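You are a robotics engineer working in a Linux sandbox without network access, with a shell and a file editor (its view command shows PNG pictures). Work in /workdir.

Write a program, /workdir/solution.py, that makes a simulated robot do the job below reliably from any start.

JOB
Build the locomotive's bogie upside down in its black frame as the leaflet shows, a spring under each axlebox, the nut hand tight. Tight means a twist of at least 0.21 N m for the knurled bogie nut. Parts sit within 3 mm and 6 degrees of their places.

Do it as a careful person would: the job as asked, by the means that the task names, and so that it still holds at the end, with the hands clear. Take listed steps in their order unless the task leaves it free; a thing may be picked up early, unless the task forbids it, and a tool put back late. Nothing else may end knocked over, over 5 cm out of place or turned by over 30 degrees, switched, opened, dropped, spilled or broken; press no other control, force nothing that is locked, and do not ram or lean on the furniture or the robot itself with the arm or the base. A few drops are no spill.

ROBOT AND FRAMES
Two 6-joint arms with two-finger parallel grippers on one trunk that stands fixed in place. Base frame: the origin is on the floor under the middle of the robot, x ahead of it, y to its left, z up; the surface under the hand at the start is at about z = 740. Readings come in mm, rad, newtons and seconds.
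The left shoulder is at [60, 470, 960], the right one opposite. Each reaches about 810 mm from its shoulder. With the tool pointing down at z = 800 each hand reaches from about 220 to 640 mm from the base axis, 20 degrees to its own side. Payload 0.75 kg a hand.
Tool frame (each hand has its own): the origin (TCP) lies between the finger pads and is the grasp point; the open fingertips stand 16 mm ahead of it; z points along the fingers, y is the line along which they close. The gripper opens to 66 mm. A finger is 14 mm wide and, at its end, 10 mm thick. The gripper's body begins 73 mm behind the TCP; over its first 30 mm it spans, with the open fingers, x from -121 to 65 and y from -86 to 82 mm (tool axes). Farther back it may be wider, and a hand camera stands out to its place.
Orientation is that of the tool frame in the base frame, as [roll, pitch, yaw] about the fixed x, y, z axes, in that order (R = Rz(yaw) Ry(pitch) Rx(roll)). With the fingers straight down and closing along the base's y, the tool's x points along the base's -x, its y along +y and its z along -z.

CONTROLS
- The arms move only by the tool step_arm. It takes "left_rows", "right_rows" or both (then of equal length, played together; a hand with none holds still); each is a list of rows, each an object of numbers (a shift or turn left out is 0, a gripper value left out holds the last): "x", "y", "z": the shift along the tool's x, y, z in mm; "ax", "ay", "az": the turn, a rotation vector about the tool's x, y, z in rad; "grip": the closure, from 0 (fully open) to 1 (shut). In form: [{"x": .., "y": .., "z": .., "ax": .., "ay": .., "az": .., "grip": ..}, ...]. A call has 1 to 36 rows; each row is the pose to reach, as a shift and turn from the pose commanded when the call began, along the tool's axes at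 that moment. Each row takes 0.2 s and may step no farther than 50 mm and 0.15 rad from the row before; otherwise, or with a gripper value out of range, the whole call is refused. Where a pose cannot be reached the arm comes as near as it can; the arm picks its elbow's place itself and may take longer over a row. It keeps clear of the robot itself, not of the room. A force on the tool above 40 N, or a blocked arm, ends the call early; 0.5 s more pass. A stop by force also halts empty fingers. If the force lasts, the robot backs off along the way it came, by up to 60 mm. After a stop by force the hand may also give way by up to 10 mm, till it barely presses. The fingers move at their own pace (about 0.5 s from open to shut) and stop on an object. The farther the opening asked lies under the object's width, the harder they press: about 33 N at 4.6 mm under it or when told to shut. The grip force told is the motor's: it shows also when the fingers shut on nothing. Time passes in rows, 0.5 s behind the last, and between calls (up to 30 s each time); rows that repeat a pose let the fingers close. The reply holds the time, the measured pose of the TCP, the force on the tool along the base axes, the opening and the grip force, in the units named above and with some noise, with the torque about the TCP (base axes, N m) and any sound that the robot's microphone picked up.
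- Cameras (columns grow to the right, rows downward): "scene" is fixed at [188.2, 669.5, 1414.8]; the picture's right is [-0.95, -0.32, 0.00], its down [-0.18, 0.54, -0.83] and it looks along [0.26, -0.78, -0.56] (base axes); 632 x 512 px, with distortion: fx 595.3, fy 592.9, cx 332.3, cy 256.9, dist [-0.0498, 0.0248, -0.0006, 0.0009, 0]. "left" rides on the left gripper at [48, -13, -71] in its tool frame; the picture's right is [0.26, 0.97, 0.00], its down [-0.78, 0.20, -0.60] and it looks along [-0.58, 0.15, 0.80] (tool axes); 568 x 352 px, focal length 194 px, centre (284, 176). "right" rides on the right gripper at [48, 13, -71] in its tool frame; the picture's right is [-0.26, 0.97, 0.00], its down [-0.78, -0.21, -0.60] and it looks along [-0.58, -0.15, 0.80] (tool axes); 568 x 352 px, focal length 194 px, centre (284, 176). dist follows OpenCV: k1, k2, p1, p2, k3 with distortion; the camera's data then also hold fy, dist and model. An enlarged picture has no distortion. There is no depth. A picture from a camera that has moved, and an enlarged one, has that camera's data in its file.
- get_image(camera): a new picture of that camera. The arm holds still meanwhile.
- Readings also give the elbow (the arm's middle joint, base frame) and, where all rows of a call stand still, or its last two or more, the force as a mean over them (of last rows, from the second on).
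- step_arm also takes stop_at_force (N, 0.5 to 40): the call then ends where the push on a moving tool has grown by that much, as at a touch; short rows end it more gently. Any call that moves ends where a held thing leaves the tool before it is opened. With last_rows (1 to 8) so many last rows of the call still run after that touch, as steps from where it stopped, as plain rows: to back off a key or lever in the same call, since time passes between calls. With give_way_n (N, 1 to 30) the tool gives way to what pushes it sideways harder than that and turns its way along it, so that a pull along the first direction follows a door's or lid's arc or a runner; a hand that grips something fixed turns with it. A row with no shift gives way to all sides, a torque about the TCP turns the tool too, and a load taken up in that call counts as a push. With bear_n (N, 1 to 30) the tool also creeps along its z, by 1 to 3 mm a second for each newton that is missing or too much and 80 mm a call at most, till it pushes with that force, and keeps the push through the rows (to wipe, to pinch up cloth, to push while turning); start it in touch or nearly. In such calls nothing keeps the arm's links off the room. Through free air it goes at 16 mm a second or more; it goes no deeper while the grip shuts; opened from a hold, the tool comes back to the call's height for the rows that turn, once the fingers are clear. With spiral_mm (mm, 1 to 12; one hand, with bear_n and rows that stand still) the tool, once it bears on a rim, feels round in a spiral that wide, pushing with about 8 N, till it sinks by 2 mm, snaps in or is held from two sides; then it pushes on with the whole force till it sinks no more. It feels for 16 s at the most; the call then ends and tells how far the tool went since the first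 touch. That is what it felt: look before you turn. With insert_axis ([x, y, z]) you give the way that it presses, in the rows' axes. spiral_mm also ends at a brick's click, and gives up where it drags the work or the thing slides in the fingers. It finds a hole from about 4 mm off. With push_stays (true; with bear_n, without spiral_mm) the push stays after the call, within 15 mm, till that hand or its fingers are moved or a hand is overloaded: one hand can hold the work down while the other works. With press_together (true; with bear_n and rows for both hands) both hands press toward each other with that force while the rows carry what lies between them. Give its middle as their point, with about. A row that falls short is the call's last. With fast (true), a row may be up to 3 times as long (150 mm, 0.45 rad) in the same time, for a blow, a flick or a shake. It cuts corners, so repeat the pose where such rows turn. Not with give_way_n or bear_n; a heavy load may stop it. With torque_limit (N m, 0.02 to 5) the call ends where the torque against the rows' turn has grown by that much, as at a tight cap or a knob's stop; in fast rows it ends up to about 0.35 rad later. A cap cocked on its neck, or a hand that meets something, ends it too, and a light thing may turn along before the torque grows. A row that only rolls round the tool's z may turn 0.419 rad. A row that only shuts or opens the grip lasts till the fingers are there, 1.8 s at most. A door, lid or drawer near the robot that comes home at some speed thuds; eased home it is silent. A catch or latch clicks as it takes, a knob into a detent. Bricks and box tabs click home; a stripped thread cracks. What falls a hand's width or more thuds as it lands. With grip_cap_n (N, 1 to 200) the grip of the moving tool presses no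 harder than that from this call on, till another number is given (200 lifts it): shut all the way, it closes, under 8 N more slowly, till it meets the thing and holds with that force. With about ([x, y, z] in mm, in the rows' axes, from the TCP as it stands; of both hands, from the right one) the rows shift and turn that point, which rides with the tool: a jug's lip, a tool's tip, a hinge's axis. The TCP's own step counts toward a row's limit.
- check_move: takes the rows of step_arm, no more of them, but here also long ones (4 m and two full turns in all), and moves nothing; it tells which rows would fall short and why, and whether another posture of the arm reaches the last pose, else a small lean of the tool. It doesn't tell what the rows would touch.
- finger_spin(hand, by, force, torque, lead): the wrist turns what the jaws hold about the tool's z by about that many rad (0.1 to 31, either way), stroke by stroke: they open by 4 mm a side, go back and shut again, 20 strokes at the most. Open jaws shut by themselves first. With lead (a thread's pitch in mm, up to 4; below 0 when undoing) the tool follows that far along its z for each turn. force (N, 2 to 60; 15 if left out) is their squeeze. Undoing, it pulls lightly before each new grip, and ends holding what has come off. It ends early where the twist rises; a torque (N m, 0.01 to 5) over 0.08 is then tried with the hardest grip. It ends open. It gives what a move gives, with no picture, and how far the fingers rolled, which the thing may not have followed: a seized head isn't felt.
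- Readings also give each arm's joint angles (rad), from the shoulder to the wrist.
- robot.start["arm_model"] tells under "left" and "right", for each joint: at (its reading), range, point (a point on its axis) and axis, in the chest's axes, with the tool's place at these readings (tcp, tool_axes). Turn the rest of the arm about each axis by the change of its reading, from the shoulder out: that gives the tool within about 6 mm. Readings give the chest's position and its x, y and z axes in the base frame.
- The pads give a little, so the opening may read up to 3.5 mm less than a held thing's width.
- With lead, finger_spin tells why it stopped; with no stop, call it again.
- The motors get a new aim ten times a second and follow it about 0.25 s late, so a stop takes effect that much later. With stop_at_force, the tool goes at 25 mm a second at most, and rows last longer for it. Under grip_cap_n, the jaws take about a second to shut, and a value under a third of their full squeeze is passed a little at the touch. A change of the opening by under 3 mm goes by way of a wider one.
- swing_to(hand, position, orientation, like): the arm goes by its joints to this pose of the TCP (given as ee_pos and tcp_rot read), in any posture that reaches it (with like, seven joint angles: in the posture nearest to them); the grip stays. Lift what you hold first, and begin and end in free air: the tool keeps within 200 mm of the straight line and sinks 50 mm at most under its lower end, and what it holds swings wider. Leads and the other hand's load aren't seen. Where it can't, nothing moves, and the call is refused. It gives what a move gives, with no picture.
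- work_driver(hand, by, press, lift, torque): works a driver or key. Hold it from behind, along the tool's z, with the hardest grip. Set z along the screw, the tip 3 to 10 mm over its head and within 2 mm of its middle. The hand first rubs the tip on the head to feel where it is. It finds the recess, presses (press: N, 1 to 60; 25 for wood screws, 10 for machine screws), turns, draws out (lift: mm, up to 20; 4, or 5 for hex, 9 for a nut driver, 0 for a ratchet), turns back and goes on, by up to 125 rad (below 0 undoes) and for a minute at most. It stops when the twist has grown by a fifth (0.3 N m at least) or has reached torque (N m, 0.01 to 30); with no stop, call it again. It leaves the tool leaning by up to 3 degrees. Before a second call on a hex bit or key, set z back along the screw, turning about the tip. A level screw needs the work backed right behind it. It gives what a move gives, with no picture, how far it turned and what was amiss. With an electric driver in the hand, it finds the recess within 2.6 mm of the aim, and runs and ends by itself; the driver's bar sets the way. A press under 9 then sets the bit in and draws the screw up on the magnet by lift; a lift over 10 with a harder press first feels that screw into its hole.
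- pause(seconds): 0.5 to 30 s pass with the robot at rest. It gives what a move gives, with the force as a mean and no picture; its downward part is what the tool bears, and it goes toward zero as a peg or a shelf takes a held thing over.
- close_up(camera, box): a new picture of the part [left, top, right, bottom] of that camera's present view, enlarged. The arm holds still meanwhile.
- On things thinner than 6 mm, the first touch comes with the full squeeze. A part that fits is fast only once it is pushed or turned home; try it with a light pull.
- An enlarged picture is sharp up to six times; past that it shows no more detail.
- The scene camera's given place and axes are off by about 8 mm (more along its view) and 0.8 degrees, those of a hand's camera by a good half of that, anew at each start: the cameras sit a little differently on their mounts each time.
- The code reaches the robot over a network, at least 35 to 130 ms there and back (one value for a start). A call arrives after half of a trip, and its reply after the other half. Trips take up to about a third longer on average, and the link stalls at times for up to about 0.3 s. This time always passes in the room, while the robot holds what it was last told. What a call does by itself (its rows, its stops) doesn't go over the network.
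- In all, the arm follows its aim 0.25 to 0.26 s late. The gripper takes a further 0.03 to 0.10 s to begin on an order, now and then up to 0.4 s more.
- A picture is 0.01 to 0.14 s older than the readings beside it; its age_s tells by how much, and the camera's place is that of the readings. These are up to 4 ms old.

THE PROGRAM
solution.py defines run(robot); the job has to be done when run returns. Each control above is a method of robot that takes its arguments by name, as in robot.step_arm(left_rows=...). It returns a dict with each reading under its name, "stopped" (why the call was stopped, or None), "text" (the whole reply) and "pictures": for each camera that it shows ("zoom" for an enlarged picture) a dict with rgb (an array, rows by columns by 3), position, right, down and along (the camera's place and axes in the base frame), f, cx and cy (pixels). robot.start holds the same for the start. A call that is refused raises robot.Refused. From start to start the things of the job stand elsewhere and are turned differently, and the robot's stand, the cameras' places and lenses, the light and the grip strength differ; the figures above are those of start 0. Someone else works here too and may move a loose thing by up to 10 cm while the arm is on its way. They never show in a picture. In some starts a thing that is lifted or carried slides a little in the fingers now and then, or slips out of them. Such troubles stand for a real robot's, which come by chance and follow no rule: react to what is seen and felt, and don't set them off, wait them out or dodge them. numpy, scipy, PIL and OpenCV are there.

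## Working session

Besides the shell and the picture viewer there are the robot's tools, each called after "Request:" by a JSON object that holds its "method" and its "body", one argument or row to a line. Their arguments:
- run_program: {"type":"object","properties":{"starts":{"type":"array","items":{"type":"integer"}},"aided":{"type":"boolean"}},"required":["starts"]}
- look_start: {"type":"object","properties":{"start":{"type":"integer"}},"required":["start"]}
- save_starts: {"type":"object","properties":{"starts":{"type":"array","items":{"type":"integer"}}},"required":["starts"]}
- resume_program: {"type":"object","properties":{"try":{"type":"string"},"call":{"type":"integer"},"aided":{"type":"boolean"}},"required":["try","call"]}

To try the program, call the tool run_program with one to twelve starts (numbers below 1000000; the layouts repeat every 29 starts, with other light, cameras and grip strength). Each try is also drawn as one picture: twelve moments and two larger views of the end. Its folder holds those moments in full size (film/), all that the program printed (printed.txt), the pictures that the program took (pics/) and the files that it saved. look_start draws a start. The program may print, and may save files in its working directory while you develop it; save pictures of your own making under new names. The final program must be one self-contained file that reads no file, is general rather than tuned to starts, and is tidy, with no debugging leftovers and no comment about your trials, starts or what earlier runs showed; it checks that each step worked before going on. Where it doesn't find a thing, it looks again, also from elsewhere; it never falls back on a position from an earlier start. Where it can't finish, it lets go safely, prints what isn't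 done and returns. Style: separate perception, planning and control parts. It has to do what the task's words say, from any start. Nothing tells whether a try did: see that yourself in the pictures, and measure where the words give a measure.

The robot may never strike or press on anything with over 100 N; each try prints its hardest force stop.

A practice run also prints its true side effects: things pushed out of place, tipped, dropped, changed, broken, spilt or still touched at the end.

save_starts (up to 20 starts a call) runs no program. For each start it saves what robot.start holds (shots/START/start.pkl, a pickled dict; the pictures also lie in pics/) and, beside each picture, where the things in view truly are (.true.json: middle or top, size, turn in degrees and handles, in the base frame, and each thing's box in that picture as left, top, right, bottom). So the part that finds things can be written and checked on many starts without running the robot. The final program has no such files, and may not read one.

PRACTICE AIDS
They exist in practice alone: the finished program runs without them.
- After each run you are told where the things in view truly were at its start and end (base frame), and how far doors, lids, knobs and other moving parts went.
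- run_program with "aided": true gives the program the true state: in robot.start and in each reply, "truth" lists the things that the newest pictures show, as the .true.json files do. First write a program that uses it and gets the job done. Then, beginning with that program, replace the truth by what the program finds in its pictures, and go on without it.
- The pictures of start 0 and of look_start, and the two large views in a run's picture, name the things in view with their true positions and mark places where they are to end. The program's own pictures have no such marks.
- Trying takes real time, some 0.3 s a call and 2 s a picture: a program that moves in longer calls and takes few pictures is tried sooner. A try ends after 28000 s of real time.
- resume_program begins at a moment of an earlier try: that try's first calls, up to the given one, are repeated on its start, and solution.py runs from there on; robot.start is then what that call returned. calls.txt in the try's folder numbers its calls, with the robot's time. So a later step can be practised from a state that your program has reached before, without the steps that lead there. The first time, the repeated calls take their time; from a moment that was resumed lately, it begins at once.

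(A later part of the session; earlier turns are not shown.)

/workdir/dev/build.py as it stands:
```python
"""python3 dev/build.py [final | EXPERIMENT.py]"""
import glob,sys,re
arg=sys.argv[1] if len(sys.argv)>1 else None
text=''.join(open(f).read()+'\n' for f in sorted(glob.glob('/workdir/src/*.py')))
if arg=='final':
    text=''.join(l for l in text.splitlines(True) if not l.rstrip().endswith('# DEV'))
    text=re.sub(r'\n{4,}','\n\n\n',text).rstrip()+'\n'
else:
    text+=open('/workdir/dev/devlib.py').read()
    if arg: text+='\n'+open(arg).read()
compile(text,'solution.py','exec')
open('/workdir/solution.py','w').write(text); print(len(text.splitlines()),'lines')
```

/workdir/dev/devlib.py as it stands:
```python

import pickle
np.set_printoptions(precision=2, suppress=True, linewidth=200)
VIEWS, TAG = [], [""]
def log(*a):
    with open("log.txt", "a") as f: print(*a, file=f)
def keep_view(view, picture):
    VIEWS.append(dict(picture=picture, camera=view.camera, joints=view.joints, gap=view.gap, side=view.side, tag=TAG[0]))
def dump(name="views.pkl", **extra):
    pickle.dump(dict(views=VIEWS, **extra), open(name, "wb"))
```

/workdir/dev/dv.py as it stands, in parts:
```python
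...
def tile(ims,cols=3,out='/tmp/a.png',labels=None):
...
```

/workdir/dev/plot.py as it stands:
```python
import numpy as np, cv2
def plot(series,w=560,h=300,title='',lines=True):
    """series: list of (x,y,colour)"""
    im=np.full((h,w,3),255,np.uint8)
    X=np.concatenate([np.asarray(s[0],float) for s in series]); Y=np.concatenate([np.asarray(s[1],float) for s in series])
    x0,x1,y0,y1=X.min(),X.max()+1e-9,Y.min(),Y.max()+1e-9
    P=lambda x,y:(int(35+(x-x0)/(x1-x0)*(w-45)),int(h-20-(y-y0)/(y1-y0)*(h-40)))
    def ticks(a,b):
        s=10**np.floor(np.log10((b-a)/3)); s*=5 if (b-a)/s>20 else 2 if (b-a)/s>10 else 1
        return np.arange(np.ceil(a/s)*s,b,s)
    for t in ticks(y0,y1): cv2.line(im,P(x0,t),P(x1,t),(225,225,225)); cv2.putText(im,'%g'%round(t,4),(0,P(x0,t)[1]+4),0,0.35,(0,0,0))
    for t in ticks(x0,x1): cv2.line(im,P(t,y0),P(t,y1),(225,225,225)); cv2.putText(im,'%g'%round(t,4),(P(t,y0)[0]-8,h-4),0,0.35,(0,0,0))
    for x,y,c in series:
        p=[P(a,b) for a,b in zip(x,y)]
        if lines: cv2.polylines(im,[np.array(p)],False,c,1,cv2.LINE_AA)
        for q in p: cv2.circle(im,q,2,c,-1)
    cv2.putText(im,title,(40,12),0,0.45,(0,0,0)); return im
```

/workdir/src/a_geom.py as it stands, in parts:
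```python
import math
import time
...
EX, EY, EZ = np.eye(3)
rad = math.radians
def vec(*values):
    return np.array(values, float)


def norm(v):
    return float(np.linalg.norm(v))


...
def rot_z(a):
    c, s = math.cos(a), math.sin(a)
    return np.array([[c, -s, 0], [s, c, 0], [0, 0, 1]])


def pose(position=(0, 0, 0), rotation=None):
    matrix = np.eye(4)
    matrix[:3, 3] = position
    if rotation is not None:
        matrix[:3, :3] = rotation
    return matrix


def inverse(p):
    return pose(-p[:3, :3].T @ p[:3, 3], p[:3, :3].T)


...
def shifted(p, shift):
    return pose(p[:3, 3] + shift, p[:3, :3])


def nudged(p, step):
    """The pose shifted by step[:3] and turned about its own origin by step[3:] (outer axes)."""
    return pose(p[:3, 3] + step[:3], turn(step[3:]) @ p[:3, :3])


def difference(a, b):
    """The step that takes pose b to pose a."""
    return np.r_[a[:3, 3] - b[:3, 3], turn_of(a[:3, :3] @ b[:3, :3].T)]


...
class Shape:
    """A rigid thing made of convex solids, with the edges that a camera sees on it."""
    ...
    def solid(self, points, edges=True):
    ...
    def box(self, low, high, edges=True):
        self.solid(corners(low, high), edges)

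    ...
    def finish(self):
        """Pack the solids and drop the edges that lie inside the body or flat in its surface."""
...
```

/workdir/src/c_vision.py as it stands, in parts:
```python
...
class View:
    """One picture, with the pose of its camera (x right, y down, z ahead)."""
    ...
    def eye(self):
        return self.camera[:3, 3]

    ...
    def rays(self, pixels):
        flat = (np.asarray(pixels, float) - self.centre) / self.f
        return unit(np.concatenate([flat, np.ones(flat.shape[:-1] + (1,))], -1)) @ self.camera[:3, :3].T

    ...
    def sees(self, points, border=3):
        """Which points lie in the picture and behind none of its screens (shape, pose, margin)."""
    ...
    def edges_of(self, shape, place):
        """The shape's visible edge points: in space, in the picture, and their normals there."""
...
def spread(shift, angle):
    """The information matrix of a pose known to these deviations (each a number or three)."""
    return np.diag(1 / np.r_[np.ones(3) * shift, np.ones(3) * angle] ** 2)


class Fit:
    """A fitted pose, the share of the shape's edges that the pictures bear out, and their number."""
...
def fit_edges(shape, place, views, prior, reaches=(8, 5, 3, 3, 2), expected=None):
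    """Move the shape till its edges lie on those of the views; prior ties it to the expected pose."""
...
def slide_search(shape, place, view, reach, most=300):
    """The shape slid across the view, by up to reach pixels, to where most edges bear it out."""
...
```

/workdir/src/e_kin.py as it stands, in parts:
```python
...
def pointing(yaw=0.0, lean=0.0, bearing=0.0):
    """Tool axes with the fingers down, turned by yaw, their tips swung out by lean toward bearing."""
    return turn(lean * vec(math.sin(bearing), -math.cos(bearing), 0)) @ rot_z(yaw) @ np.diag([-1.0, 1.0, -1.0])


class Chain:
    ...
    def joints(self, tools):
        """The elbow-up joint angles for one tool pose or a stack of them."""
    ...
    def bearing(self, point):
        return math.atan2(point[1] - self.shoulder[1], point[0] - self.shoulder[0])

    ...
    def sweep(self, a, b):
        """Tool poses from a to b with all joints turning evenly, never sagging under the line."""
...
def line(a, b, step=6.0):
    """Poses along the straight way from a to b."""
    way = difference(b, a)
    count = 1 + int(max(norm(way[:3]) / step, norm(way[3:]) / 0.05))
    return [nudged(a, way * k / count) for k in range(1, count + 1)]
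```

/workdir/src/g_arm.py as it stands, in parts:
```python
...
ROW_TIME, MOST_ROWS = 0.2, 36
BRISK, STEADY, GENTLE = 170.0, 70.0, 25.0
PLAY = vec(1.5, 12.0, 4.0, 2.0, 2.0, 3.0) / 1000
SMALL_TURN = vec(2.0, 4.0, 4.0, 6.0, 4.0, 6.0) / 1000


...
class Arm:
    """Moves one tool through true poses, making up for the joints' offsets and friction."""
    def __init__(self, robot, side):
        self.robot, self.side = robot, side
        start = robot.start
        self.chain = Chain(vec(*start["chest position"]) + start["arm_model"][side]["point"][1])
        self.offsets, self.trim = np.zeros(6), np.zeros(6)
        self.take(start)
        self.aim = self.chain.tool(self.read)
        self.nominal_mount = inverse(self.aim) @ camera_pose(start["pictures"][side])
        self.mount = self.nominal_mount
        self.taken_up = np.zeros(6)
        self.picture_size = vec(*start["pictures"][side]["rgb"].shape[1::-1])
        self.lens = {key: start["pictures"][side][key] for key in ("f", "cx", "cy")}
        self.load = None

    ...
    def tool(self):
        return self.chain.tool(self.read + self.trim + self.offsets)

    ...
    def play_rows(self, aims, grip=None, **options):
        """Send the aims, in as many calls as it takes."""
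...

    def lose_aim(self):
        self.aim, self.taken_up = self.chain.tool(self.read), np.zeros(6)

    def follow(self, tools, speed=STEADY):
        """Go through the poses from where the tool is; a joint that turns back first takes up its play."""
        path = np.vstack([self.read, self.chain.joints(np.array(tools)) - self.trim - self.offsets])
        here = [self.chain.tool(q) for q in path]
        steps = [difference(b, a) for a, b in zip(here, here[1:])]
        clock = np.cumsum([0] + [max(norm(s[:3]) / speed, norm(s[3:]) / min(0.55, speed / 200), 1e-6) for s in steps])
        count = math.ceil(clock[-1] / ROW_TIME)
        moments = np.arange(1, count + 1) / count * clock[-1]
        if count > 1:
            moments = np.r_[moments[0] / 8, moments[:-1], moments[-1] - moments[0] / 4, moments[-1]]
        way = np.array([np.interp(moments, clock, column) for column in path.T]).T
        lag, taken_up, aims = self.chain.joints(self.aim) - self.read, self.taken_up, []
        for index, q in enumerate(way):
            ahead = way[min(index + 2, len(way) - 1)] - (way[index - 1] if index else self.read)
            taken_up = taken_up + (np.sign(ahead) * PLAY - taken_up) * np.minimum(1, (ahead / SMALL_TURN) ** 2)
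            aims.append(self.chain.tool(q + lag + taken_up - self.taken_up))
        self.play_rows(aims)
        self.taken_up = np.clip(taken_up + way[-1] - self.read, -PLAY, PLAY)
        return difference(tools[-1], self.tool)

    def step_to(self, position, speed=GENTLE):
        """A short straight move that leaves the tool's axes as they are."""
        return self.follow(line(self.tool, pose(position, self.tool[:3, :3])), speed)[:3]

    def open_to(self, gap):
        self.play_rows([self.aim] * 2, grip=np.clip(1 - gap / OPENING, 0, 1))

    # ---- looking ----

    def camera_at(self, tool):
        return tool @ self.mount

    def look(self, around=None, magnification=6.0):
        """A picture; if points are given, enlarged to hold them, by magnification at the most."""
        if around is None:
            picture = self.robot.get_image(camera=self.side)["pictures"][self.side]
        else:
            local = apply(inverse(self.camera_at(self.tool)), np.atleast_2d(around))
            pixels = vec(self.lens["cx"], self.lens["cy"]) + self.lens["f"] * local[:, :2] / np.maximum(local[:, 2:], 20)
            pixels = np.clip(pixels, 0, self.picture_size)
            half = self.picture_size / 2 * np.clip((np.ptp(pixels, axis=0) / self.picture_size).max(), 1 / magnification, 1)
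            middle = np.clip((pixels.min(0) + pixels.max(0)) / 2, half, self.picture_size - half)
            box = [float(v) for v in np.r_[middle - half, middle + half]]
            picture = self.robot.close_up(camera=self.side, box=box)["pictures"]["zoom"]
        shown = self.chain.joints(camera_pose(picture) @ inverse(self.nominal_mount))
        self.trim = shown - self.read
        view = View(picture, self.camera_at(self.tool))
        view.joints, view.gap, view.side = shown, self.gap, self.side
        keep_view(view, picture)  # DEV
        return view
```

```bash
cd /workdir; python3 - <<'E'
exec(open('dev/m_parts.py').read()); exec(open('dev/plot.py').read())
D=np.array(pickle.load(open(sorted(glob.glob('runs/011*'))[0]+'/D.pkl','rb')))
np.set_printoptions(precision=1)
print(D[:8,:,0]); print(D[:8,:,1]); print(D[:8,:,2])
E
cat > /tmp/e.py <<'E'
def run(robot):
    R=Arm(robot,'right'); D=[]
    g=pose((470,-330,900),pointing(rad(20)))
    R.follow(R.chain.sweep(R.tool,shifted(g,EZ*30)),BRISK); R.follow(line(R.tool,g))
    def go(tag,d,rows=1):
        a=[nudged(R.aim,np.array(d)*(k+1)*[1,1,1,.001,.001,.001]) for k in range(rows)]
        R.play_rows(a)
        D.append((tag,(R.chain.joints(R.aim)-np.array(R.reply['right_joint angles'])[[0,1,3,4,5,6]])*1000,difference(R.aim,R.tool)*[1,1,1,1e3,1e3,1e3],R.reply['time_s']))
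    for d in ((0,0,-2,0,0,0),(0,0,0,0,0.1,0),(0,0,0,0,1,0),(0,0,0,0,3,0),(0,0,0,0,0,3),(1,0,0,0,0,0),(-1,0,0,0,0,0),(0,1,0,0,0,0),(0,0,-2,0,0,0),(0,0,2,0,0,0)):
        for k in range(14): go(d,d)
    pickle.dump(D,open('D.pkl','wb'))
E
python3 dev/build.py /tmp/e.py
```

```text
[[-1.   1.   0.7  0.1 -0.1  1.3  2.1  1.7  2.3  1.7  0.1  0.7]
 [-0.2 -0.9 -0.8 -0.3  0.2  0.7  1.2  1.2  1.3  1.2 -1.4 -1.1]
 [-2.7  0.8  2.5  1.1  0.5 -0.2  1.1  0.6  0.6 -0.6  1.7  0.6]
 [-0.2 -1.7  0.4 -0.7  0.4  0.3  0.3 -0.4 -0.7 -0.7  1.2  0.6]
 [-0.4 -0.3 -0.4 -1.3  0.7  0.7 -0.3  0.1  0.1  1.1  1.2  0.2]
 [-0.5  0.2  2.   0.7  0.   1.   0.4  0.5 -0.2  1.3  1.   0.5]
 [ 1.5 -0.6 -0.5  0.1  0.6  1.   0.2  0.4 -0.3  0.2  2.   1.2]
 [-0.2 -2.  -1.  -0.4  0.1  0.3  0.5  0.6  0.9 -0.1  1.4  0.4]]
[[-0.8 -0.8 -0.5  0.3  0.4  0.2  0.2  0.3  0.5  0.4 -0.  -0.2]
 [-0.5 -0.2 -0.3 -0.2  0.6  0.5  0.6  0.7  0.5  0.6 -0.9 -1.1]
 [ 0.2  0.1  0.5  0.1 -0.3 -0.5 -0.2 -0.3 -0.3 -0.5  0.   0.7]
 [ 3.2  0.8  0.   0.1 -0.6 -0.9 -0.8 -0.8 -0.6 -0.6 -0.2 -0.4]
 [-0.   0.3  0.2  0.3  0.2  0.4  0.3  0.4  0.4  0.3  0.3 -0.1]
 [ 1.2 -0.   0.1 -0.2 -0.3 -0.5 -0.5 -0.6 -0.6 -0.3 -0.6  0.9]
 [-1.1  0.3  0.5  0.4  0.8  0.7  0.6  0.4  0.6 -0.1 -0.8 -1.1]
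 [14.4  1.7 -1.8 -5.7 -5.7 -5.7 -4.3 -0.6 -0.6  0.9  0.1 -0.2]]
[[ 2.6  4.1  2.7  2.9  0.3  3.4  2.7  1.3  3.3  1.1  1.9  2.5]
 [ 0.4 -1.2  0.5  0.   0.1  1.3  2.4  1.9  1.8 -0.2 -1.5  4.1]
 [-6.4 -2.5  1.9  1.   1.4  0.5  1.   0.9  0.4  0.   1.2  0.1]
 [ 1.2 -0.1  2.7  0.5  2.   0.8  1.4  0.4  0.5  0.7  2.9  4.7]
 [-1.2 -2.7 -0.2 -0.1  1.3  0.8  0.5  1.2 -0.3  2.   3.9  1.4]
 [-4.  -2.7  0.3  1.1  1.2  0.5  1.1 -0.4  0.1  0.6  0.   0.8]
 [ 3.7 -0.7  2.7  1.5  2.9  0.3  1.5  0.8 -0.   1.4  2.9  2.2]
 [ 0.  -2.4  1.2  0.8  0.3  1.7  0.7  0.9  0.6  0.4  2.6  0.1]]
600 lines
```

Request:
{"method": "run_program", "body": {
  "starts": [0],
  "aided": true
}}

```text
start 0: the program ran to its end; ended at 113 s after 142 calls; force stops 0; side effects: none; picture: runs/012_start0/film.png
truly, at the start (base frame, mm): bogie frame middle [499.0, -334.0, 779.0], turned -14.0 degrees; bogie spring middle [357.0, 21.0, 757.0], turned 173.0 degrees; bronze axlebox middle [377.0, 73.0, 761.0], turned -30.0 degrees; bogie spring middle [283.0, 34.0, 746.0], turned -90.0 degrees; bronze axlebox middle [509.0, -159.0, 751.0], turned 3.0 degrees; bogie spring middle [385.0, 112.0, 757.0], turned -91.0 degrees; bronze axlebox middle [587.0, 23.0, 751.0], turned -115.0 degrees; bogie spring middle [283.0, 67.0, 746.0], turned -90.0 degrees; bronze axlebox middle [413.0, 204.0, 761.0], turned 25.0 degrees; wheel set middle [515.0, 220.0, 783.0], turned 138.0 degrees; wheel set middle [495.0, 64.0, 791.0], turned -90.0 degrees; keep plate middle [475.0, -50.0, 764.0], turned 0.0 degrees; thick washer middle [337.0, -45.0, 760.0], turned -90.0 degrees; knurled bogie nut middle [322.0, -259.0, 749.0], turned 37.0 degrees; bogie parts board middle [437.0, 44.0, 766.0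], turned -90.0 degrees; whistle disc middle [459.0, 343.0, 758.0], turned -90.0 degrees
truly, at the end (base frame, mm): bogie frame middle [499.0, -334.0, 779.0], turned -14.0 degrees; bogie spring middle [357.0, 21.0, 757.0], turned 173.0 degrees; bronze axlebox middle [377.0, 73.0, 761.0], turned -30.0 degrees; bogie spring middle [283.0, 34.0, 746.0], turned -90.0 degrees; bronze axlebox middle [509.0, -159.0, 751.0], turned 3.0 degrees; bogie spring middle [385.0, 112.0, 757.0], turned -91.0 degrees; bronze axlebox middle [587.0, 23.0, 751.0], turned -115.0 degrees; bogie spring middle [283.0, 67.0, 746.0], turned -90.0 degrees; bronze axlebox middle [413.0, 204.0, 761.0], turned 25.0 degrees; wheel set middle [515.0, 220.0, 783.0], turned 138.0 degrees; wheel set middle [495.0, 64.0, 791.0], turned -90.0 degrees; keep plate middle [475.0, -50.0, 764.0], turned 0.0 degrees; thick washer middle [337.0, -45.0, 760.0], turned -90.0 degrees; knurled bogie nut middle [322.0, -259.0, 749.0], turned 37.0 degrees; bogie parts board middle [437.0, 44.0, 766.0], turned -90.0 degrees; bogie leaflet middle [725.0, -184.0, 873.0], turned -93.0 degrees
```

```bash
cd /workdir; python3 - <<'E'
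exec(open('dev/m_parts.py').read()); exec(open('dev/plot.py').read())
D=pickle.load(open(sorted(glob.glob('runs/012*'))[0]+'/D.pkl','rb'))
Q=np.array([d[1] for d in D]); C=np.array([d[2] for d in D]); n=np.arange(len(D))/14
col=[(200,0,0),(0,150,0),(0,0,200)]
tile([plot([(n,Q[:,j]-np.median(Q[:,j]),col[j%3]) for j in js],850,330,'lag J %s'%js) for js in ([0,1,2],[3,4,5])]+[plot([(n,C[:,j]-np.median(C[:,j]),col[j%3]) for j in js],850,330,'cart %s'%js) for js in ([0,1],[3,4,5])],2)
E
```

```text
(no output)
```

View /tmp/a.png

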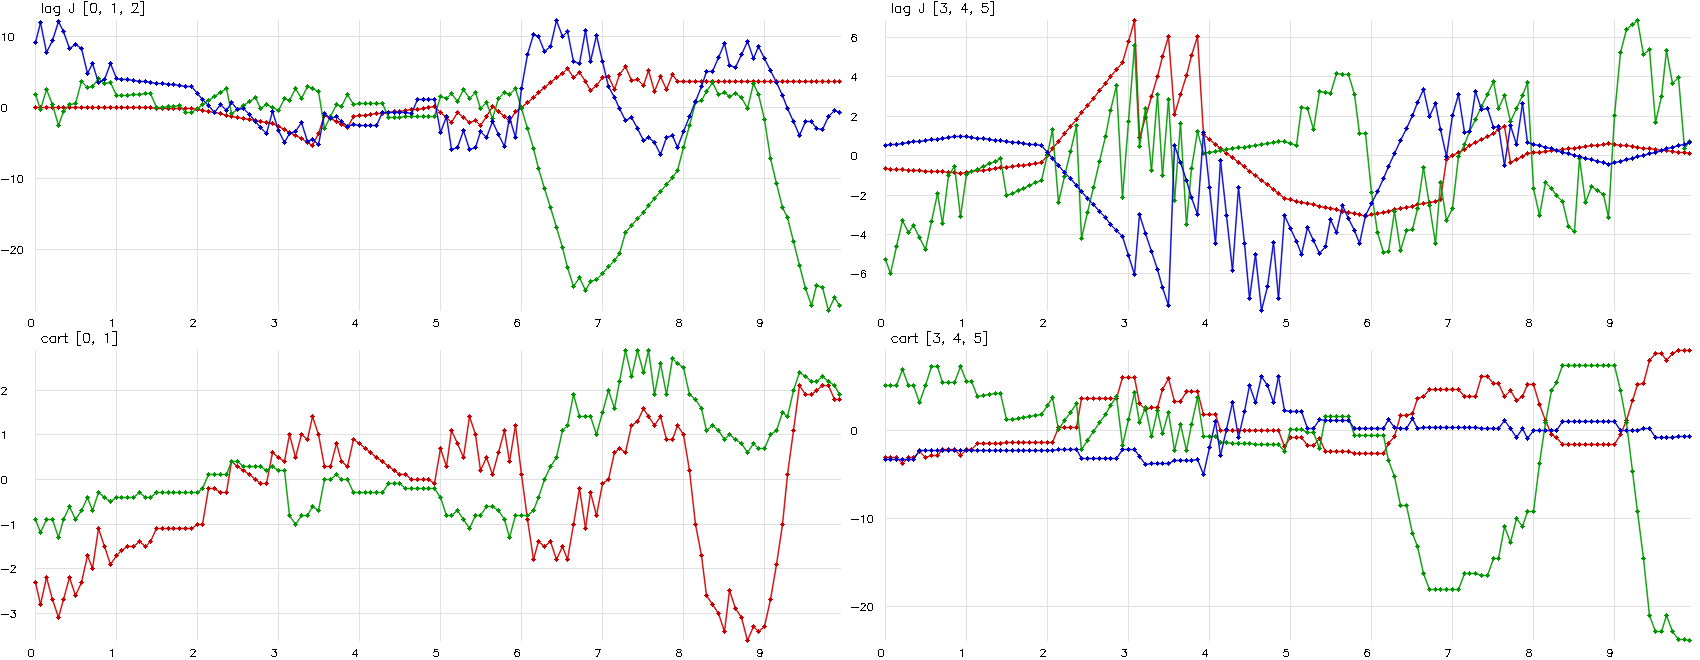

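```bash
cd /workdir; python3 - <<'E'
s=open('src/g_arm.py').read()
a=s.index('    def lose_aim'); b=s.index('    def open_to')
s=s[:a]+'''    def lose_aim(self):
        self.aim = self.chain.tool(self.read)

    def drive(self, way, trust):
        """Take the joints through the angles, each aim leading by the joint's sag and play.

        A joint that has next to no way to go keeps its aim. Trust is the weight that the lag
        seen at the end gets in the estimate of the sag.
        """
        aim, last, moved, aims = self.chain.joints(self.aim), self.read.copy(), np.zeros(6, bool), []
        for index, q in enumerate(way):
            ahead = way[min(index + 2, len(way) - 1)] - last
            going = np.abs(ahead) > LEAST_TURN
            self.heading[going], last[going] = np.sign(ahead)[going], q[going]
            moved |= going
            aim = np.where(moved, q + self.sag + self.heading * PLAY, aim)
            aims.append(self.chain.tool(aim))
        self.play_rows(aims)
        self.sag += trust * moved * (aim - self.read - self.heading * PLAY - self.sag)

    def follow(self, tools, speed=STEADY, trust=0.8):
        """Go through the poses, easing in and out."""
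        path = np.vstack([self.read, self.chain.joints(np.array(tools)) - self.trim - self.offsets])
        here = [self.chain.tool(q) for q in path]
        steps = [difference(b, a) for a, b in zip(here, here[1:])]
        clock = np.cumsum([0] + [max(norm(s[:3]) / speed, norm(s[3:]) / min(0.55, speed / 200), 1e-6) for s in steps])
        count = math.ceil(clock[-1] / ROW_TIME)
        moments = np.arange(1, count + 1) / count * clock[-1]
        moments = np.r_[moments[0] / 8, moments[:-1], moments[-1] - moments[0] / 4, moments[-1]]
        self.drive(np.array([np.interp(moments, clock, column) for column in path.T]).T, trust)

    def creep(self, shift, trust=0.45):
        """Shift the tool by a few millimetres with three joints only, so that the others stay stuck."""
        here, used = self.chain.tool(self.read)[:3, 3], [0, 1, 4]
        rates = np.array([self.chain.tool(self.read + 1e-4 * np.eye(6)[j])[:3, 3] - here for j in used]).T / 1e-4
        step = np.zeros(6)
        step[used] = np.linalg.solve(rates.T @ rates + 100 * np.eye(3), rates.T @ shift)
        count = max(2, math.ceil(norm(shift) / GENTLE / ROW_TIME))
        self.drive([self.read + step * k / count for k in range(1, count + 1)], trust)

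'''+s[b:]
s=s.replace('''        self.taken_up = np.zeros(6)
''','''        self.sag, self.heading = vec(0, -0.005, 0, 0, 0, 0), np.zeros(6)
''')
s=s.replace("PLAY = vec(1.5, 12.0, 4.0, 2.0, 2.0, 3.0) / 1000\nSMALL_TURN = vec(2.0, 4.0, 4.0, 6.0, 4.0, 6.0) / 1000\n","PLAY = vec(2.2, 13.0, 5.5, 2.5, 3.0, 3.3) / 1000\nLEAST_TURN = vec(1.0, 1.5, 3.0, 5.0, 1.5, 6.0) / 1000\n")
open('src/g_arm.py','w').write(s)
E
cat > /tmp/e.py <<'E'
def run(robot):
    R=Arm(robot,'right'); L=Arm(robot,'left'); D=[]; rng=np.random.default_rng(1)
    L.follow(L.chain.sweep(L.tool,pose((330,430,1010),pointing())),BRISK)
    try:
      for k,(x,y,yaw,lean) in enumerate([(470,-330,20,0),(590,-400,-60,0),(380,-400,100,0),(420,-180,0,0),(540,-250,70,0),(330,-280,-40,0),(470,-330,170,0),(480,-20,30,30)]*2):
        g=pose((x,y,880),pointing(rad(yaw),rad(lean),0.8))
        R.follow(R.chain.sweep(R.tool,shifted(g,EZ*45)),BRISK); m=[g[:3,3]+EZ*45-R.tool[:3,3]]
        R.follow(line(R.tool,shifted(g,EZ*20)),STEADY); m.append(g[:3,3]+EZ*20-R.tool[:3,3])
        for h in ((14,9,6,4,2,0,-2,-4),(16,12,8,4,0,-4,-8,-12))[k//8]:
            t=g[:3,3]+EZ*h
            R.creep(t-R.tool[:3,3]); m.append(t-R.tool[:3,3])
        p=R.tool[:3,3]; o=difference(g,R.tool)[3:]*1000; t=R.tool
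        R.creep(EZ*3); m.append(p+EZ*3-R.tool[:3,3])
        R.follow(line(R.tool,shifted(t,EZ*15)),GENTLE); m.append(p+EZ*15-R.tool[:3,3])
        D.append(np.array(m)@rot_z(R.chain.bearing(p))); log('ori',o,R.sag*1000)
    finally: pickle.dump(D,open('D.pkl','wb'))
E
python3 dev/build.py /tmp/e.py
```

```text
618 lines
```

Request:
{"method": "run_program", "body": {
  "starts": [1],
  "aided": true
}}

```text
start 1: the program ran to its end; ended at 277 s after 193 calls; force stops 0; side effects: none; picture: runs/013_start1/film.png
truly, at the start (base frame, mm): bogie frame middle [538.0, -312.0, 779.0], turned -115.0 degrees; bogie spring middle [619.0, 85.0, 757.0], turned 116.0 degrees; bronze axlebox middle [397.0, 54.0, 761.0], turned -69.0 degrees; bogie spring middle [346.0, 20.0, 747.0], turned -72.0 degrees; bronze axlebox middle [450.0, 248.0, 749.0], turned -171.0 degrees; bogie spring middle [525.0, -142.0, 747.0], turned 34.0 degrees; bronze axlebox middle [333.0, 136.0, 751.0], turned 109.0 degrees; bogie spring middle [579.0, -166.0, 747.0], turned -35.0 degrees; bronze axlebox middle [395.0, 99.0, 761.0], turned -168.0 degrees; wheel set middle [545.0, 170.0, 791.0], turned -90.0 degrees; wheel set middle [545.0, 65.0, 791.0], turned -90.0 degrees; keep plate middle [525.0, -50.0, 764.0], turned 0.0 degrees; thick washer middle [387.0, -45.0, 760.0], turned -90.0 degrees; knurled bogie nut middle [347.0, -176.0, 749.0], turned 84.0 degrees; bogie parts board middle [487.0, 45.0, 766.0], turned -90.0 degrees; whistle disc middle [509.0, 343.0, 758.0], turned -90.0 degrees
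truly, at the end (base frame, mm): bogie frame middle [538.0, -312.0, 779.0], turned -115.0 degrees; bogie spring middle [619.0, 85.0, 757.0], turned 116.0 degrees; bronze axlebox middle [397.0, 54.0, 761.0], turned -69.0 degrees; bogie spring middle [346.0, 20.0, 747.0], turned -72.0 degrees; bronze axlebox middle [450.0, 248.0, 749.0], turned -171.0 degrees; bogie spring middle [525.0, -142.0, 747.0], turned 34.0 degrees; bronze axlebox middle [333.0, 136.0, 751.0], turned 109.0 degrees; bogie spring middle [579.0, -166.0, 747.0], turned -35.0 degrees; bronze axlebox middle [395.0, 99.0, 761.0], turned -168.0 degrees; wheel set middle [545.0, 170.0, 791.0], turned -90.0 degrees; wheel set middle [545.0, 65.0, 791.0], turned -90.0 degrees; keep plate middle [525.0, -50.0, 764.0], turned 0.0 degrees; thick washer middle [387.0, -45.0, 760.0], turned -90.0 degrees; knurled bogie nut middle [347.0, -176.0, 749.0], turned 84.0 degrees; bogie parts board middle [487.0, 45.0, 766.0], turned -90.0 degrees; valve bonnet middle [513.0, 465.0, 768.0], turned -90.0 degrees
```

```bash
cd /workdir; grep ori runs/013*/log.txt | head -8; python3 - <<'E'
exec(open('dev/m_parts.py').read()); exec(open('dev/plot.py').read())
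D=np.array(pickle.load(open(sorted(glob.glob('runs/013*'))[0]+'/D.pkl','rb')))
for G in (D[:8],D[8:]): print(np.sqrt((G**2).mean(0)).T); print('max',abs(G).max(0).T[:2])
print(D.mean(0).T)
E
```

```text
ori [  3.43 -28.56  -3.43] [  0.17 -10.04   3.35  -4.8    2.24   2.52]
ori [ -0.91 -26.56   6.24] [ -0.12 -16.87   4.35  -7.49  -2.7    2.21]
ori [  5.82 -34.1   10.74] [ -1.15  -0.93   0.25 -11.44   0.63  12.35]
ori [ 24.63 -20.95  -3.85] [ -0.93  -8.23   3.03 -11.44  -4.51  -2.39]
ori [ 13.76 -23.69  -3.68] [  0.16 -16.44   6.74 -10.53  -5.04  -5.48]
ori [ 25.18 -30.07  -7.67] [ -0.82   3.86  -8.14 -10.53   8.21  -3.68]
ori [  6.88 -22.49  -8.64] [  0.43  -6.31  -1.72 -10.53   2.65  -0.01]
ori [ 15.34 -16.6    5.02] [  1.96 -18.36  12.59   0.22 -13.72  -3.5 ]
[[0.89 1.14 1.24 1.05 0.88 0.71 0.89 0.64 0.72 0.63 0.81 1.41]
 [1.51 0.63 0.38 0.51 0.49 0.34 0.29 0.41 0.57 0.38 0.39 0.36]
 [2.62 1.07 1.49 1.15 1.17 0.93 1.42 0.93 0.91 0.84 2.04 2.85]]
max [[1.9  1.78 2.25 1.91 2.08 1.4  1.68 1.16 1.56 1.68 1.41 2.88]
 [2.97 1.48 0.81 0.83 0.78 0.68 0.55 0.93 1.36 0.66 0.85 0.77]]
[[1.16 1.23 1.29 0.76 0.66 0.73 0.64 0.67 0.86 0.59 1.16 1.15]
 [1.3  0.82 0.63 0.68 0.39 0.59 0.8  0.56 0.42 0.4  0.41 0.32]
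 [3.33 1.28 1.6  1.22 1.09 1.03 0.98 0.98 0.82 0.75 2.32 1.96]]
max [[2.59 2.47 2.92 1.1  1.23 1.07 1.28 1.38 1.61 1.1  1.76 1.8 ]
 [2.22 1.43 1.21 1.28 0.96 1.14 1.5  0.86 0.86 0.89 0.69 0.63]]
[[ 0.36 -0.07  0.84  0.26 -0.33 -0.37  0.19  0.11 -0.41 -0.28  0.64  0.39]
 [ 0.25 -0.32 -0.12 -0.12  0.13  0.02  0.14  0.1   0.11 -0.08 -0.01  0.04]
 [-0.06 -0.39  1.37  0.6  -0.18 -0.32  0.32  0.14 -0.21  0.1   0.9   1.31]]
```

```bash
cd /workdir
cat > dev/env.py <<'E'
import glob as _g
for _f in sorted(_g.glob('/workdir/src/*.py')): exec(compile(open(_f).read(),_f,'exec'))
for _f in ('devlib','dv','plot','truth'): exec(open('/workdir/dev/%s.py'%_f).read().split("if __name__")[0])
def log(*a): print(*a)
def load(run):
    d=pickle.load(open(sorted(glob.glob(f'/workdir/runs/{run}*'))[0]+'/views.pkl','rb')); V=[]
    for e in d['views']:
        v=View(e['picture'],e['camera']); v.__dict__.update({k:e[k] for k in e if k not in('camera',)}); V.append(v)
    return V,d
def bright(rgb,g=0.7): return np.clip(255*(rgb/255.)**g,0,255).astype(np.uint8)
E
python3 - <<'E'
exec(open('dev/env.py').read())
V,d=load('008')
print([(i,v.side[0],v.tag,round(v.f)) for i,v in enumerate(V)])
W=[(i,v) for i,v in enumerate(V) if v.tag=='board'][:12]
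tile([bright(v.rgb) for i,v in W],3,labels=[i for i,v in W])
E
```

```text
[(0, 'l', 'cal', 194), (1, 'l', 'cal', 194), (2, 'l', 'board', 583), (3, 'l', 'board', 583), (4, 'l', 'board', 583), (5, 'l', 'cal', 194), (6, 'l', 'board', 584), (7, 'l', 'board', 583), (8, 'l', 'board', 584), (9, 'l', 'board', 583), (10, 'l', 'cal', 194), (11, 'l', 'cal', 194), (12, 'l', 'board', 583), (13, 'l', 'cal', 194), (14, 'l', 'tips', 778), (15, 'l', 'tips', 778), (16, 'l', 'board', 583), (17, 'l', 'board', 584), (18, 'l', 'board', 584), (19, 'l', 'board', 584), (20, 'l', 'cal', 194), (21, 'l', 'cal', 194), (22, 'l', 'tips', 778), (23, 'l', 'tips', 778), (24, 'l', 'board', 583), (25, 'l', 'board', 583), (26, 'l', 'board', 583), (27, 'l', 'board', 583), (28, 'l', 'cal', 194), (29, 'l', 'tips', 778), (30, 'l', 'tips', 778), (31, 'l', 'board', 583), (32, 'l', 'board', 584), (33, 'l', 'board', 583), (34, 'r', 'cal', 194), (35, 'r', 'cal', 194), (36, 'r', 'board', 584), (37, 'r', 'board', 583), (38, 'r', 'board', 584), (39, 'r', 'board', 584), (40, 'r', 'cal', 194), (41, 'r', 'board', 584), (42, 'r', 'board', 584), (43, 'r', 'board', 583), (44, 'r', 'cal', 194), (45, 'r', 'cal', 194), (46, 'r', 'cal', 194), (47, 'r', 'tips', 778), (48, 'r', 'tips', 778), (49, 'r', 'board', 584), (50, 'r', 'board', 584), (51, 'r', 'board', 583), (52, 'r', 'cal', 194), (53, 'r', 'tips', 778), (54, 'r', 'tips', 778), (55, 'r', 'board', 583), (56, 'r', 'board', 584), (57, 'r', 'board', 584)]
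```

View /tmp/a.png

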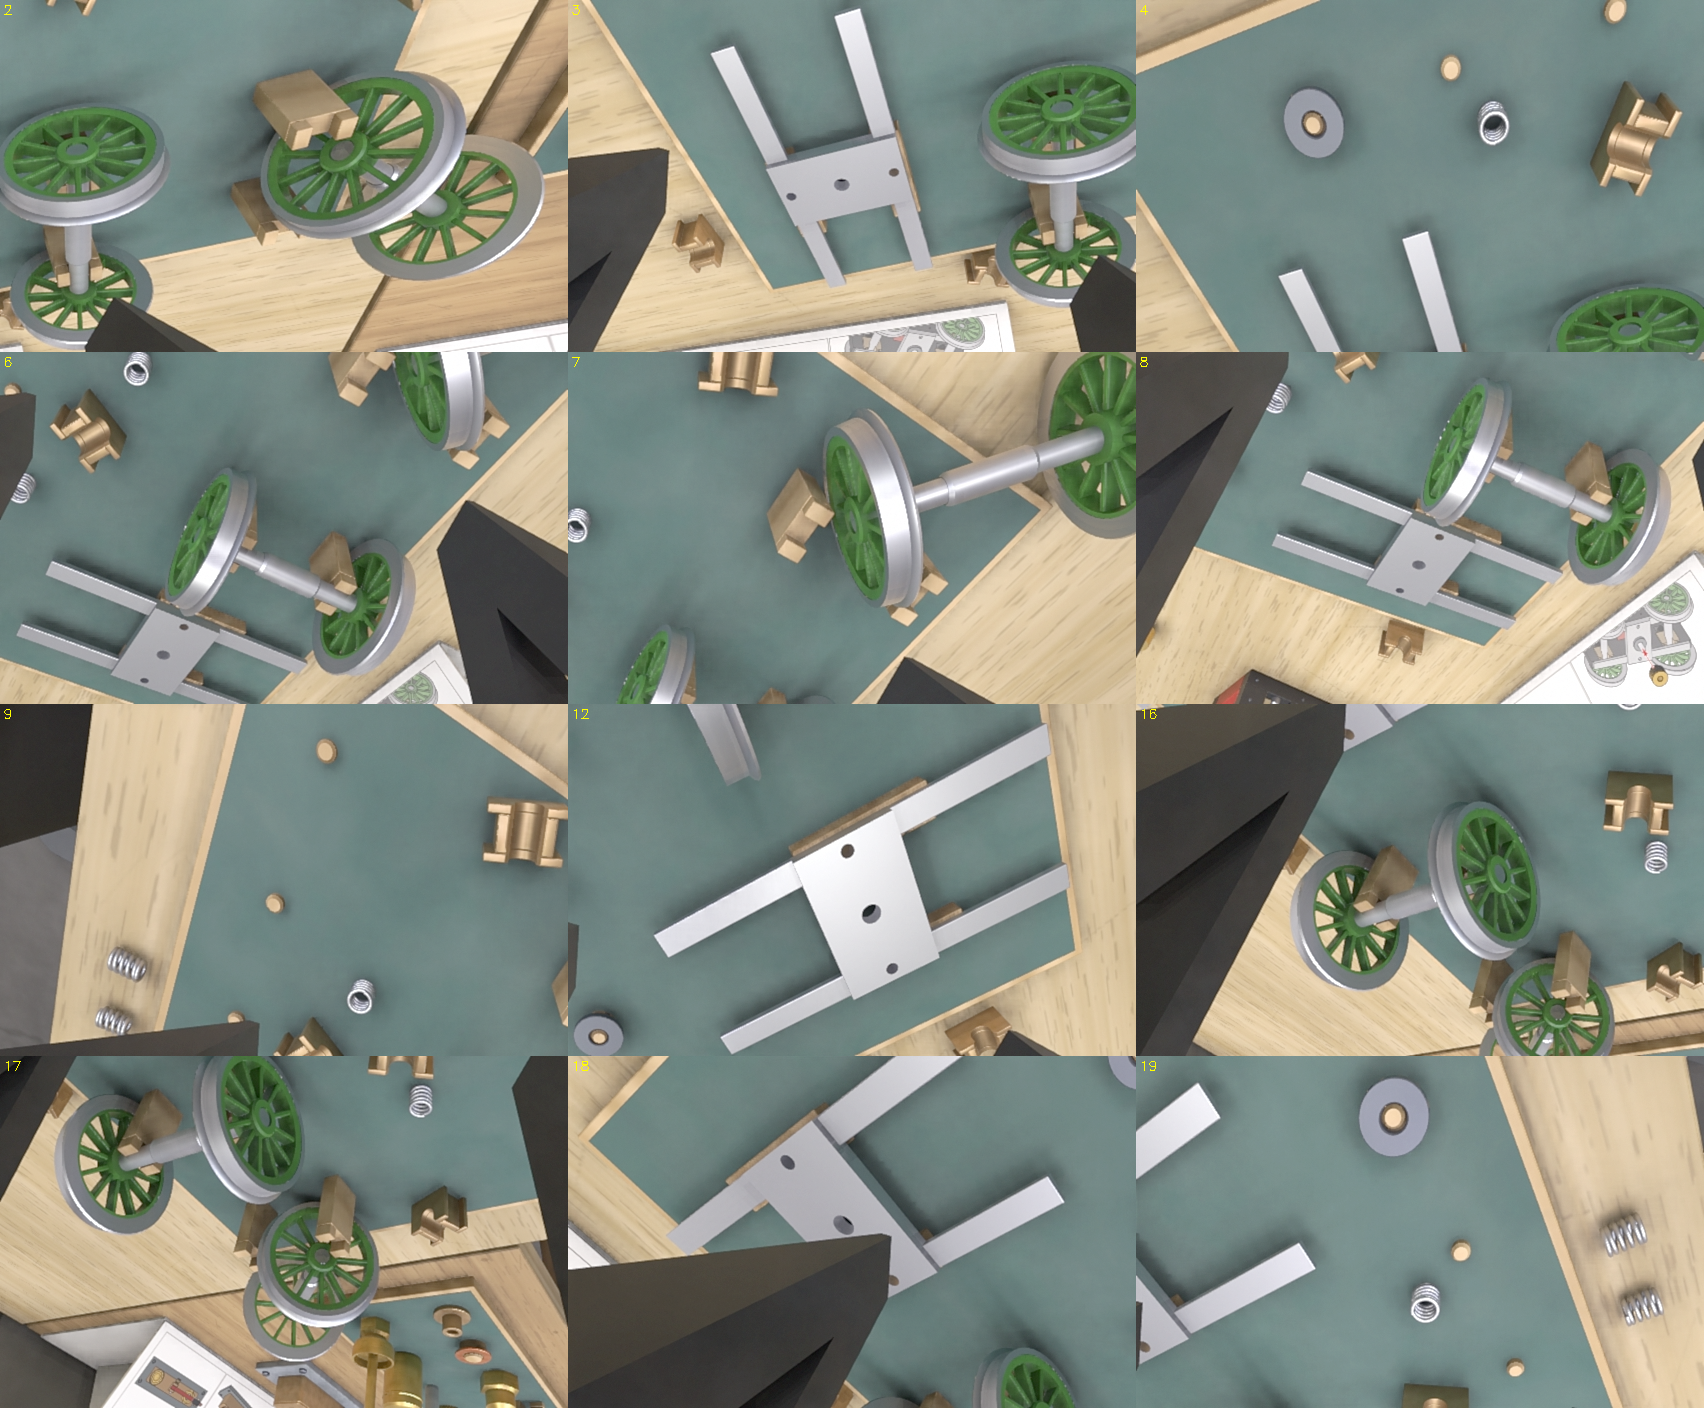

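```bash
cd /workdir; cat > src/b_shapes.py <<'E'

# ======================================================================================
# The things of the job and the hand, as shapes (each stands on its own z = 0, as it is fitted)
# ======================================================================================

TABLE = 740.0
BOARD_HALF, BOARD_HEIGHT = vec(135.0, 180.0), 10.0


def board_shape():
    shape = Shape(3.0)
    shape.box((*-BOARD_HALF, 0), (*BOARD_HALF, BOARD_HEIGHT), edges=False)
    mat = [(x * BOARD_HALF[0], y * BOARD_HALF[1], BOARD_HEIGHT) for x, y in ((1, 1), (-1, 1), (-1, -1), (1, -1))]
    for a, b in zip(mat, mat[1:] + mat[:1]):
        shape.line(a, b)
    return shape.finish()


TIP, PAD_X = 16.0, 3.8


def add_finger(shape, side, gap):
    def place(points):
        return [(x, side * (y + gap / 2), z) for x, y, z in points]

    shape.solid(place([(x, y, TIP) for x in (-1.18, 8.83) for y in (0, 1.8)]
                      + [(x, y, -40) for x in (-21.33, 19.8) for y in (5.67, 27.1)]), edges=False)
    shape.solid(place([(x, y, z) for x, z in ((-21.3, -40), (19, -38), (27, -47), (28.5, -54), (22, -62), (20, -86),
                                              (-27, -86), (-27, -56)) for y in (6.5, 32)]), edges=False)
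    for a, b in (((-0.5, 0, TIP), (8.2, 0, TIP)), ((-1.5, 0.1, 15), (-9.8, 2.43, -8)), ((9, 2.25, 15), (12.75, 10.84, -4))):
        shape.line(*place([a, b]))


@functools.lru_cache(maxsize=None)
def fingers(gap):
    shape = Shape(0.5)
    for side in (1, -1):
        add_finger(shape, side, gap)
    return shape.finish()


BOARD = board_shape()
E
sed -i 's/^import math/import functools\nimport math/' src/a_geom.py
cat > src/d_calib.py <<'E'

# ======================================================================================
# Perception: where the hands and their cameras truly are
# ======================================================================================

def flat_pose(x, y, yaw):
    return pose((x, y, TABLE), rot_z(yaw))


def yaw_of(place):
    return math.atan2(place[1, 0], place[0, 0])


class Calibration:
    """Finds the joints' offsets and the cameras' mounts from sightings of things that lie flat."""

    def __init__(self, arms):
        self.arms = arms
        self.sightings, self.things = [], {}
        self.values = np.zeros((len(arms), 12))

    def add(self, arm, view, fit, name=None):
        """Note a fit of the named thing; without a name it is one of the arm's own fingers."""
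        lever = np.eye(6)
        lever[:3, 3:] = np.cross(fit.pose[:3, 3] - view.eye, np.eye(3))
        wobble = lever @ np.linalg.inv(spread(0.3, 0.001) if name else spread(0.05, 0.001)) @ lever.T
        doubt = np.linalg.inv(fit.information + spread(100, 1)) + wobble
        weight = np.linalg.cholesky(np.linalg.inv(doubt)).T
        self.sightings.append((self.arms.index(arm), view.joints, view.camera, fit.pose, weight, name))
        if name and name not in self.things:
            self.things[name] = vec(*fit.pose[:2, 3], yaw_of(fit.pose))

    def misfits(self, values, things):
        mounts = [nudged(arm.nominal_mount, v[6:]) for arm, v in zip(self.arms, values)]
        rows = []
        for index, joints, camera, seen, weight, name in self.sightings:
            thing = np.eye(4)
            if name:
                thing = inverse(self.arms[index].chain.tool(joints + values[index, :6])) @ flat_pose(*things[name])
            rows.append(weight @ difference(camera @ inverse(mounts[index]) @ thing, seen))
        return np.array(rows)

    def solve(self):
        count, usual = self.values.size, np.r_[[rad(2.5)] * 6, [3.5] * 3, [rad(0.5)] * 3]

        def unpack(x):
            return x[:count].reshape(-1, 12), dict(zip(self.things, x[count:].reshape(-1, 3)))

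        def residuals(x):
            rows = self.misfits(*unpack(x))
            rows /= (1 + (rows ** 2).sum(1, keepdims=True) / 30) ** 0.25
            return np.r_[rows.ravel(), (unpack(x)[0] / usual).ravel()]

        start = np.concatenate([self.values.ravel(), *self.things.values()])
        self.values, self.things = unpack(least_squares(residuals, start, x_scale="jac", max_nfev=12).x)
        for arm, v in zip(self.arms, self.values):
            arm.offsets, arm.mount = v[:6].copy(), nudged(arm.nominal_mount, v[6:])
        return np.linalg.norm(self.misfits(self.values, self.things), axis=1)
E
python3 - <<'E'
s=open('/workdir/src/g_arm.py').read()
s=s.replace('''        view = View(picture, self.camera_at(self.tool))
        view.joints, view.gap, view.side = shown, self.gap, self.side
''','''        view = View(picture, None)
        view.joints, view.gap, view.side = shown, self.gap, self.side
        self.orient(view)
''').replace('''        return view
''','''        return view

    def orient(self, view):
        """Give the view its camera's pose and the fingers that screen it, by the present calibration."""
        view.tool = self.chain.tool(view.joints + self.offsets)
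        view.camera = self.camera_at(view.tool)
        view.screens = [(fingers(round(view.gap)), view.tool, 0.8)]
''')
open('/workdir/src/g_arm.py','w').write(s)
E
cat >> dev/env.py <<'E'
class FakeRobot:
    def __init__(s,n): s.start=pickle.load(open(f'/workdir/shots/{n}/start.pkl','rb'))
def arms_of(n):
    r=FakeRobot(n); return {s:Arm(r,s) for s in ('left','right')}
def greyed(v):
    g=np.stack(np.meshgrid(np.arange(0,568,4),np.arange(0,352,4)),-1).reshape(-1,2)
    seen=v.sees(v.eye+300*v.rays(g),-5); im=bright(v.rgb).copy()
    for u,w in g[~seen]: im[w,u]=(255,0,0)
    return im
E
cat > /tmp/f.py <<'E'
exec(open('/workdir/dev/env.py').read())
V,d=load('008'); A=arms_of(0); C=Calibration(list(A.values()))
for side,idx in (('left',(14,15)),('right',(47,48))):
    a=A[side]; vs=[V[i] for i in idx]
    for v in vs: a.orient(v); v.screens=[]
    S=fingers(66); P=vs[0].tool
    b=slide_search(S,P,vs[0],60); f=fit_edges(S,b.pose,vs,spread(10,0.01),(20,12,8,5,3,3,2)); print(side,b.score,f.score,difference(f.pose,P))
    C.add(a,vs[0],f); C.solve()
B=flat_pose(437,44,0); ims=[]
for it in range(2):
  if it: C.sightings=C.sightings[:2]
  for i,v in enumerate(V):
    if v.tag!='cal': continue
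    a=A[v.side]; a.orient(v)
    if 'board' in C.things: B=flat_pose(*C.things['board'])
    b=slide_search(BOARD,B,v,25) if it==0 else Fit(B,0,0)
    f=fit_edges(BOARD,b.pose,[v],spread(20,0.1),(10,7,5,3,3,2,2) if it==0 else (3,2,2)); C.add(a,v,f,'board')
    if it==0: r=C.solve()
    else: print(i,round(f.score,2),f.count,difference(f.pose,B)*[1,1,1,1e3,1e3,1e3]); ims.append(greyed(v)); 
    if it:
        for u,w in v.edges_of(BOARD,B)[1]: ims[-1][int(round(w)),int(round(u))]=(0,255,0)
  t=time.time(); r=C.solve(); print(time.time()-t,r,C.things); print(C.values*np.r_[[57.3]*6,1,1,1,[57.3]*3])
pickle.dump(C.values,open('/tmp/cal8.pkl','wb'))
tile(ims[:9],3)
E
python3 /tmp/f.py
```

```text
left 0.9104488812960111 0.9801664714704721 [-5.31  0.4   7.91  0.    0.   -0.  ]
right 0.9168289184570313 0.9750405427672264 [-0.44 -0.97 -2.46  0.    0.01  0.01]
0.3228790760040283 [ 2.13  7.84  3.52  5.55  5.08  3.7   3.51  5.31  6.69  4.94  5.6  34.55 23.55 38.56 28.76 14.34 53.05  4.43] {'board': array([471.87,  69.89,   0.06])}
[[ 3.63  0.28 -1.69  2.07  1.91  0.95 -2.72 -2.98  8.51  0.03  0.3  -0.07]
 [-5.23  3.04 -5.96  2.86  2.36 -5.92 -0.54 -0.32 -3.28 -0.91  0.72 -0.02]]
0 0.84 338 [-0.08  0.28 -1.77 -1.4   6.44  1.26]
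1 0.81 302 [  1.29   2.03   2.09 -10.34   4.21   0.29]
5 0.87 323 [ -1.12  -2.18  -0.67  -5.27 -11.38  -3.42]
10 0.83 309 [ 1.46 -1.39 -0.51 -5.01  3.55  1.81]
11 0.94 221 [ -2.12   0.36  -0.6   -4.63 -19.48   1.48]
13 0.79 289 [ -0.3    2.19   1.97 -14.61  10.81   1.23]
20 0.88 292 [  0.99   0.37  -4.39  -0.46 -16.65  -0.4 ]
21 0.81 287 [-1.41 -0.18  0.57 -6.67  5.23 -4.  ]
28 0.71 197 [ -5.25  -6.36   2.63  39.93 -29.1   26.95]
34 0.39 294 [ -3.86   1.84  -1.46 -37.9  -37.3   -9.4 ]
35 0.61 299 [ 0.66  4.44  1.4   0.8  43.02  9.2 ]
40 0.53 300 [ -5.3    1.38   2.04 -14.42  25.08   7.6 ]
44 0.48 277 [  1.51   2.14  -3.29   1.33  -3.53 -12.55]
45 0.66 323 [  1.64  -0.84  -1.97 -21.52 -33.74  -2.73]
46 0.4 276 [ -1.55  -3.93   1.45  24.81 -14.3   -5.16]
52 0.66 191 [ -8.44  -0.76   7.98 -32.91  -5.99 -20.19]
0.964364767074585 [ 2.06  5.58  3.33  6.11  5.46  3.31  3.4   5.24  6.82  5.31  4.48  7.3  13.99  7.3   4.78 13.34  2.59  3.05] {'board': array([471.28,  69.13,   0.05])}
[[ 3.54  0.28 -1.71  2.06  1.93  1.19 -2.72 -3.    8.52  0.01  0.29 -0.08]
 [-5.25  2.66 -5.07  2.94  1.77 -5.84 -0.26  0.1  -2.98 -0.62  0.41  0.11]]
```

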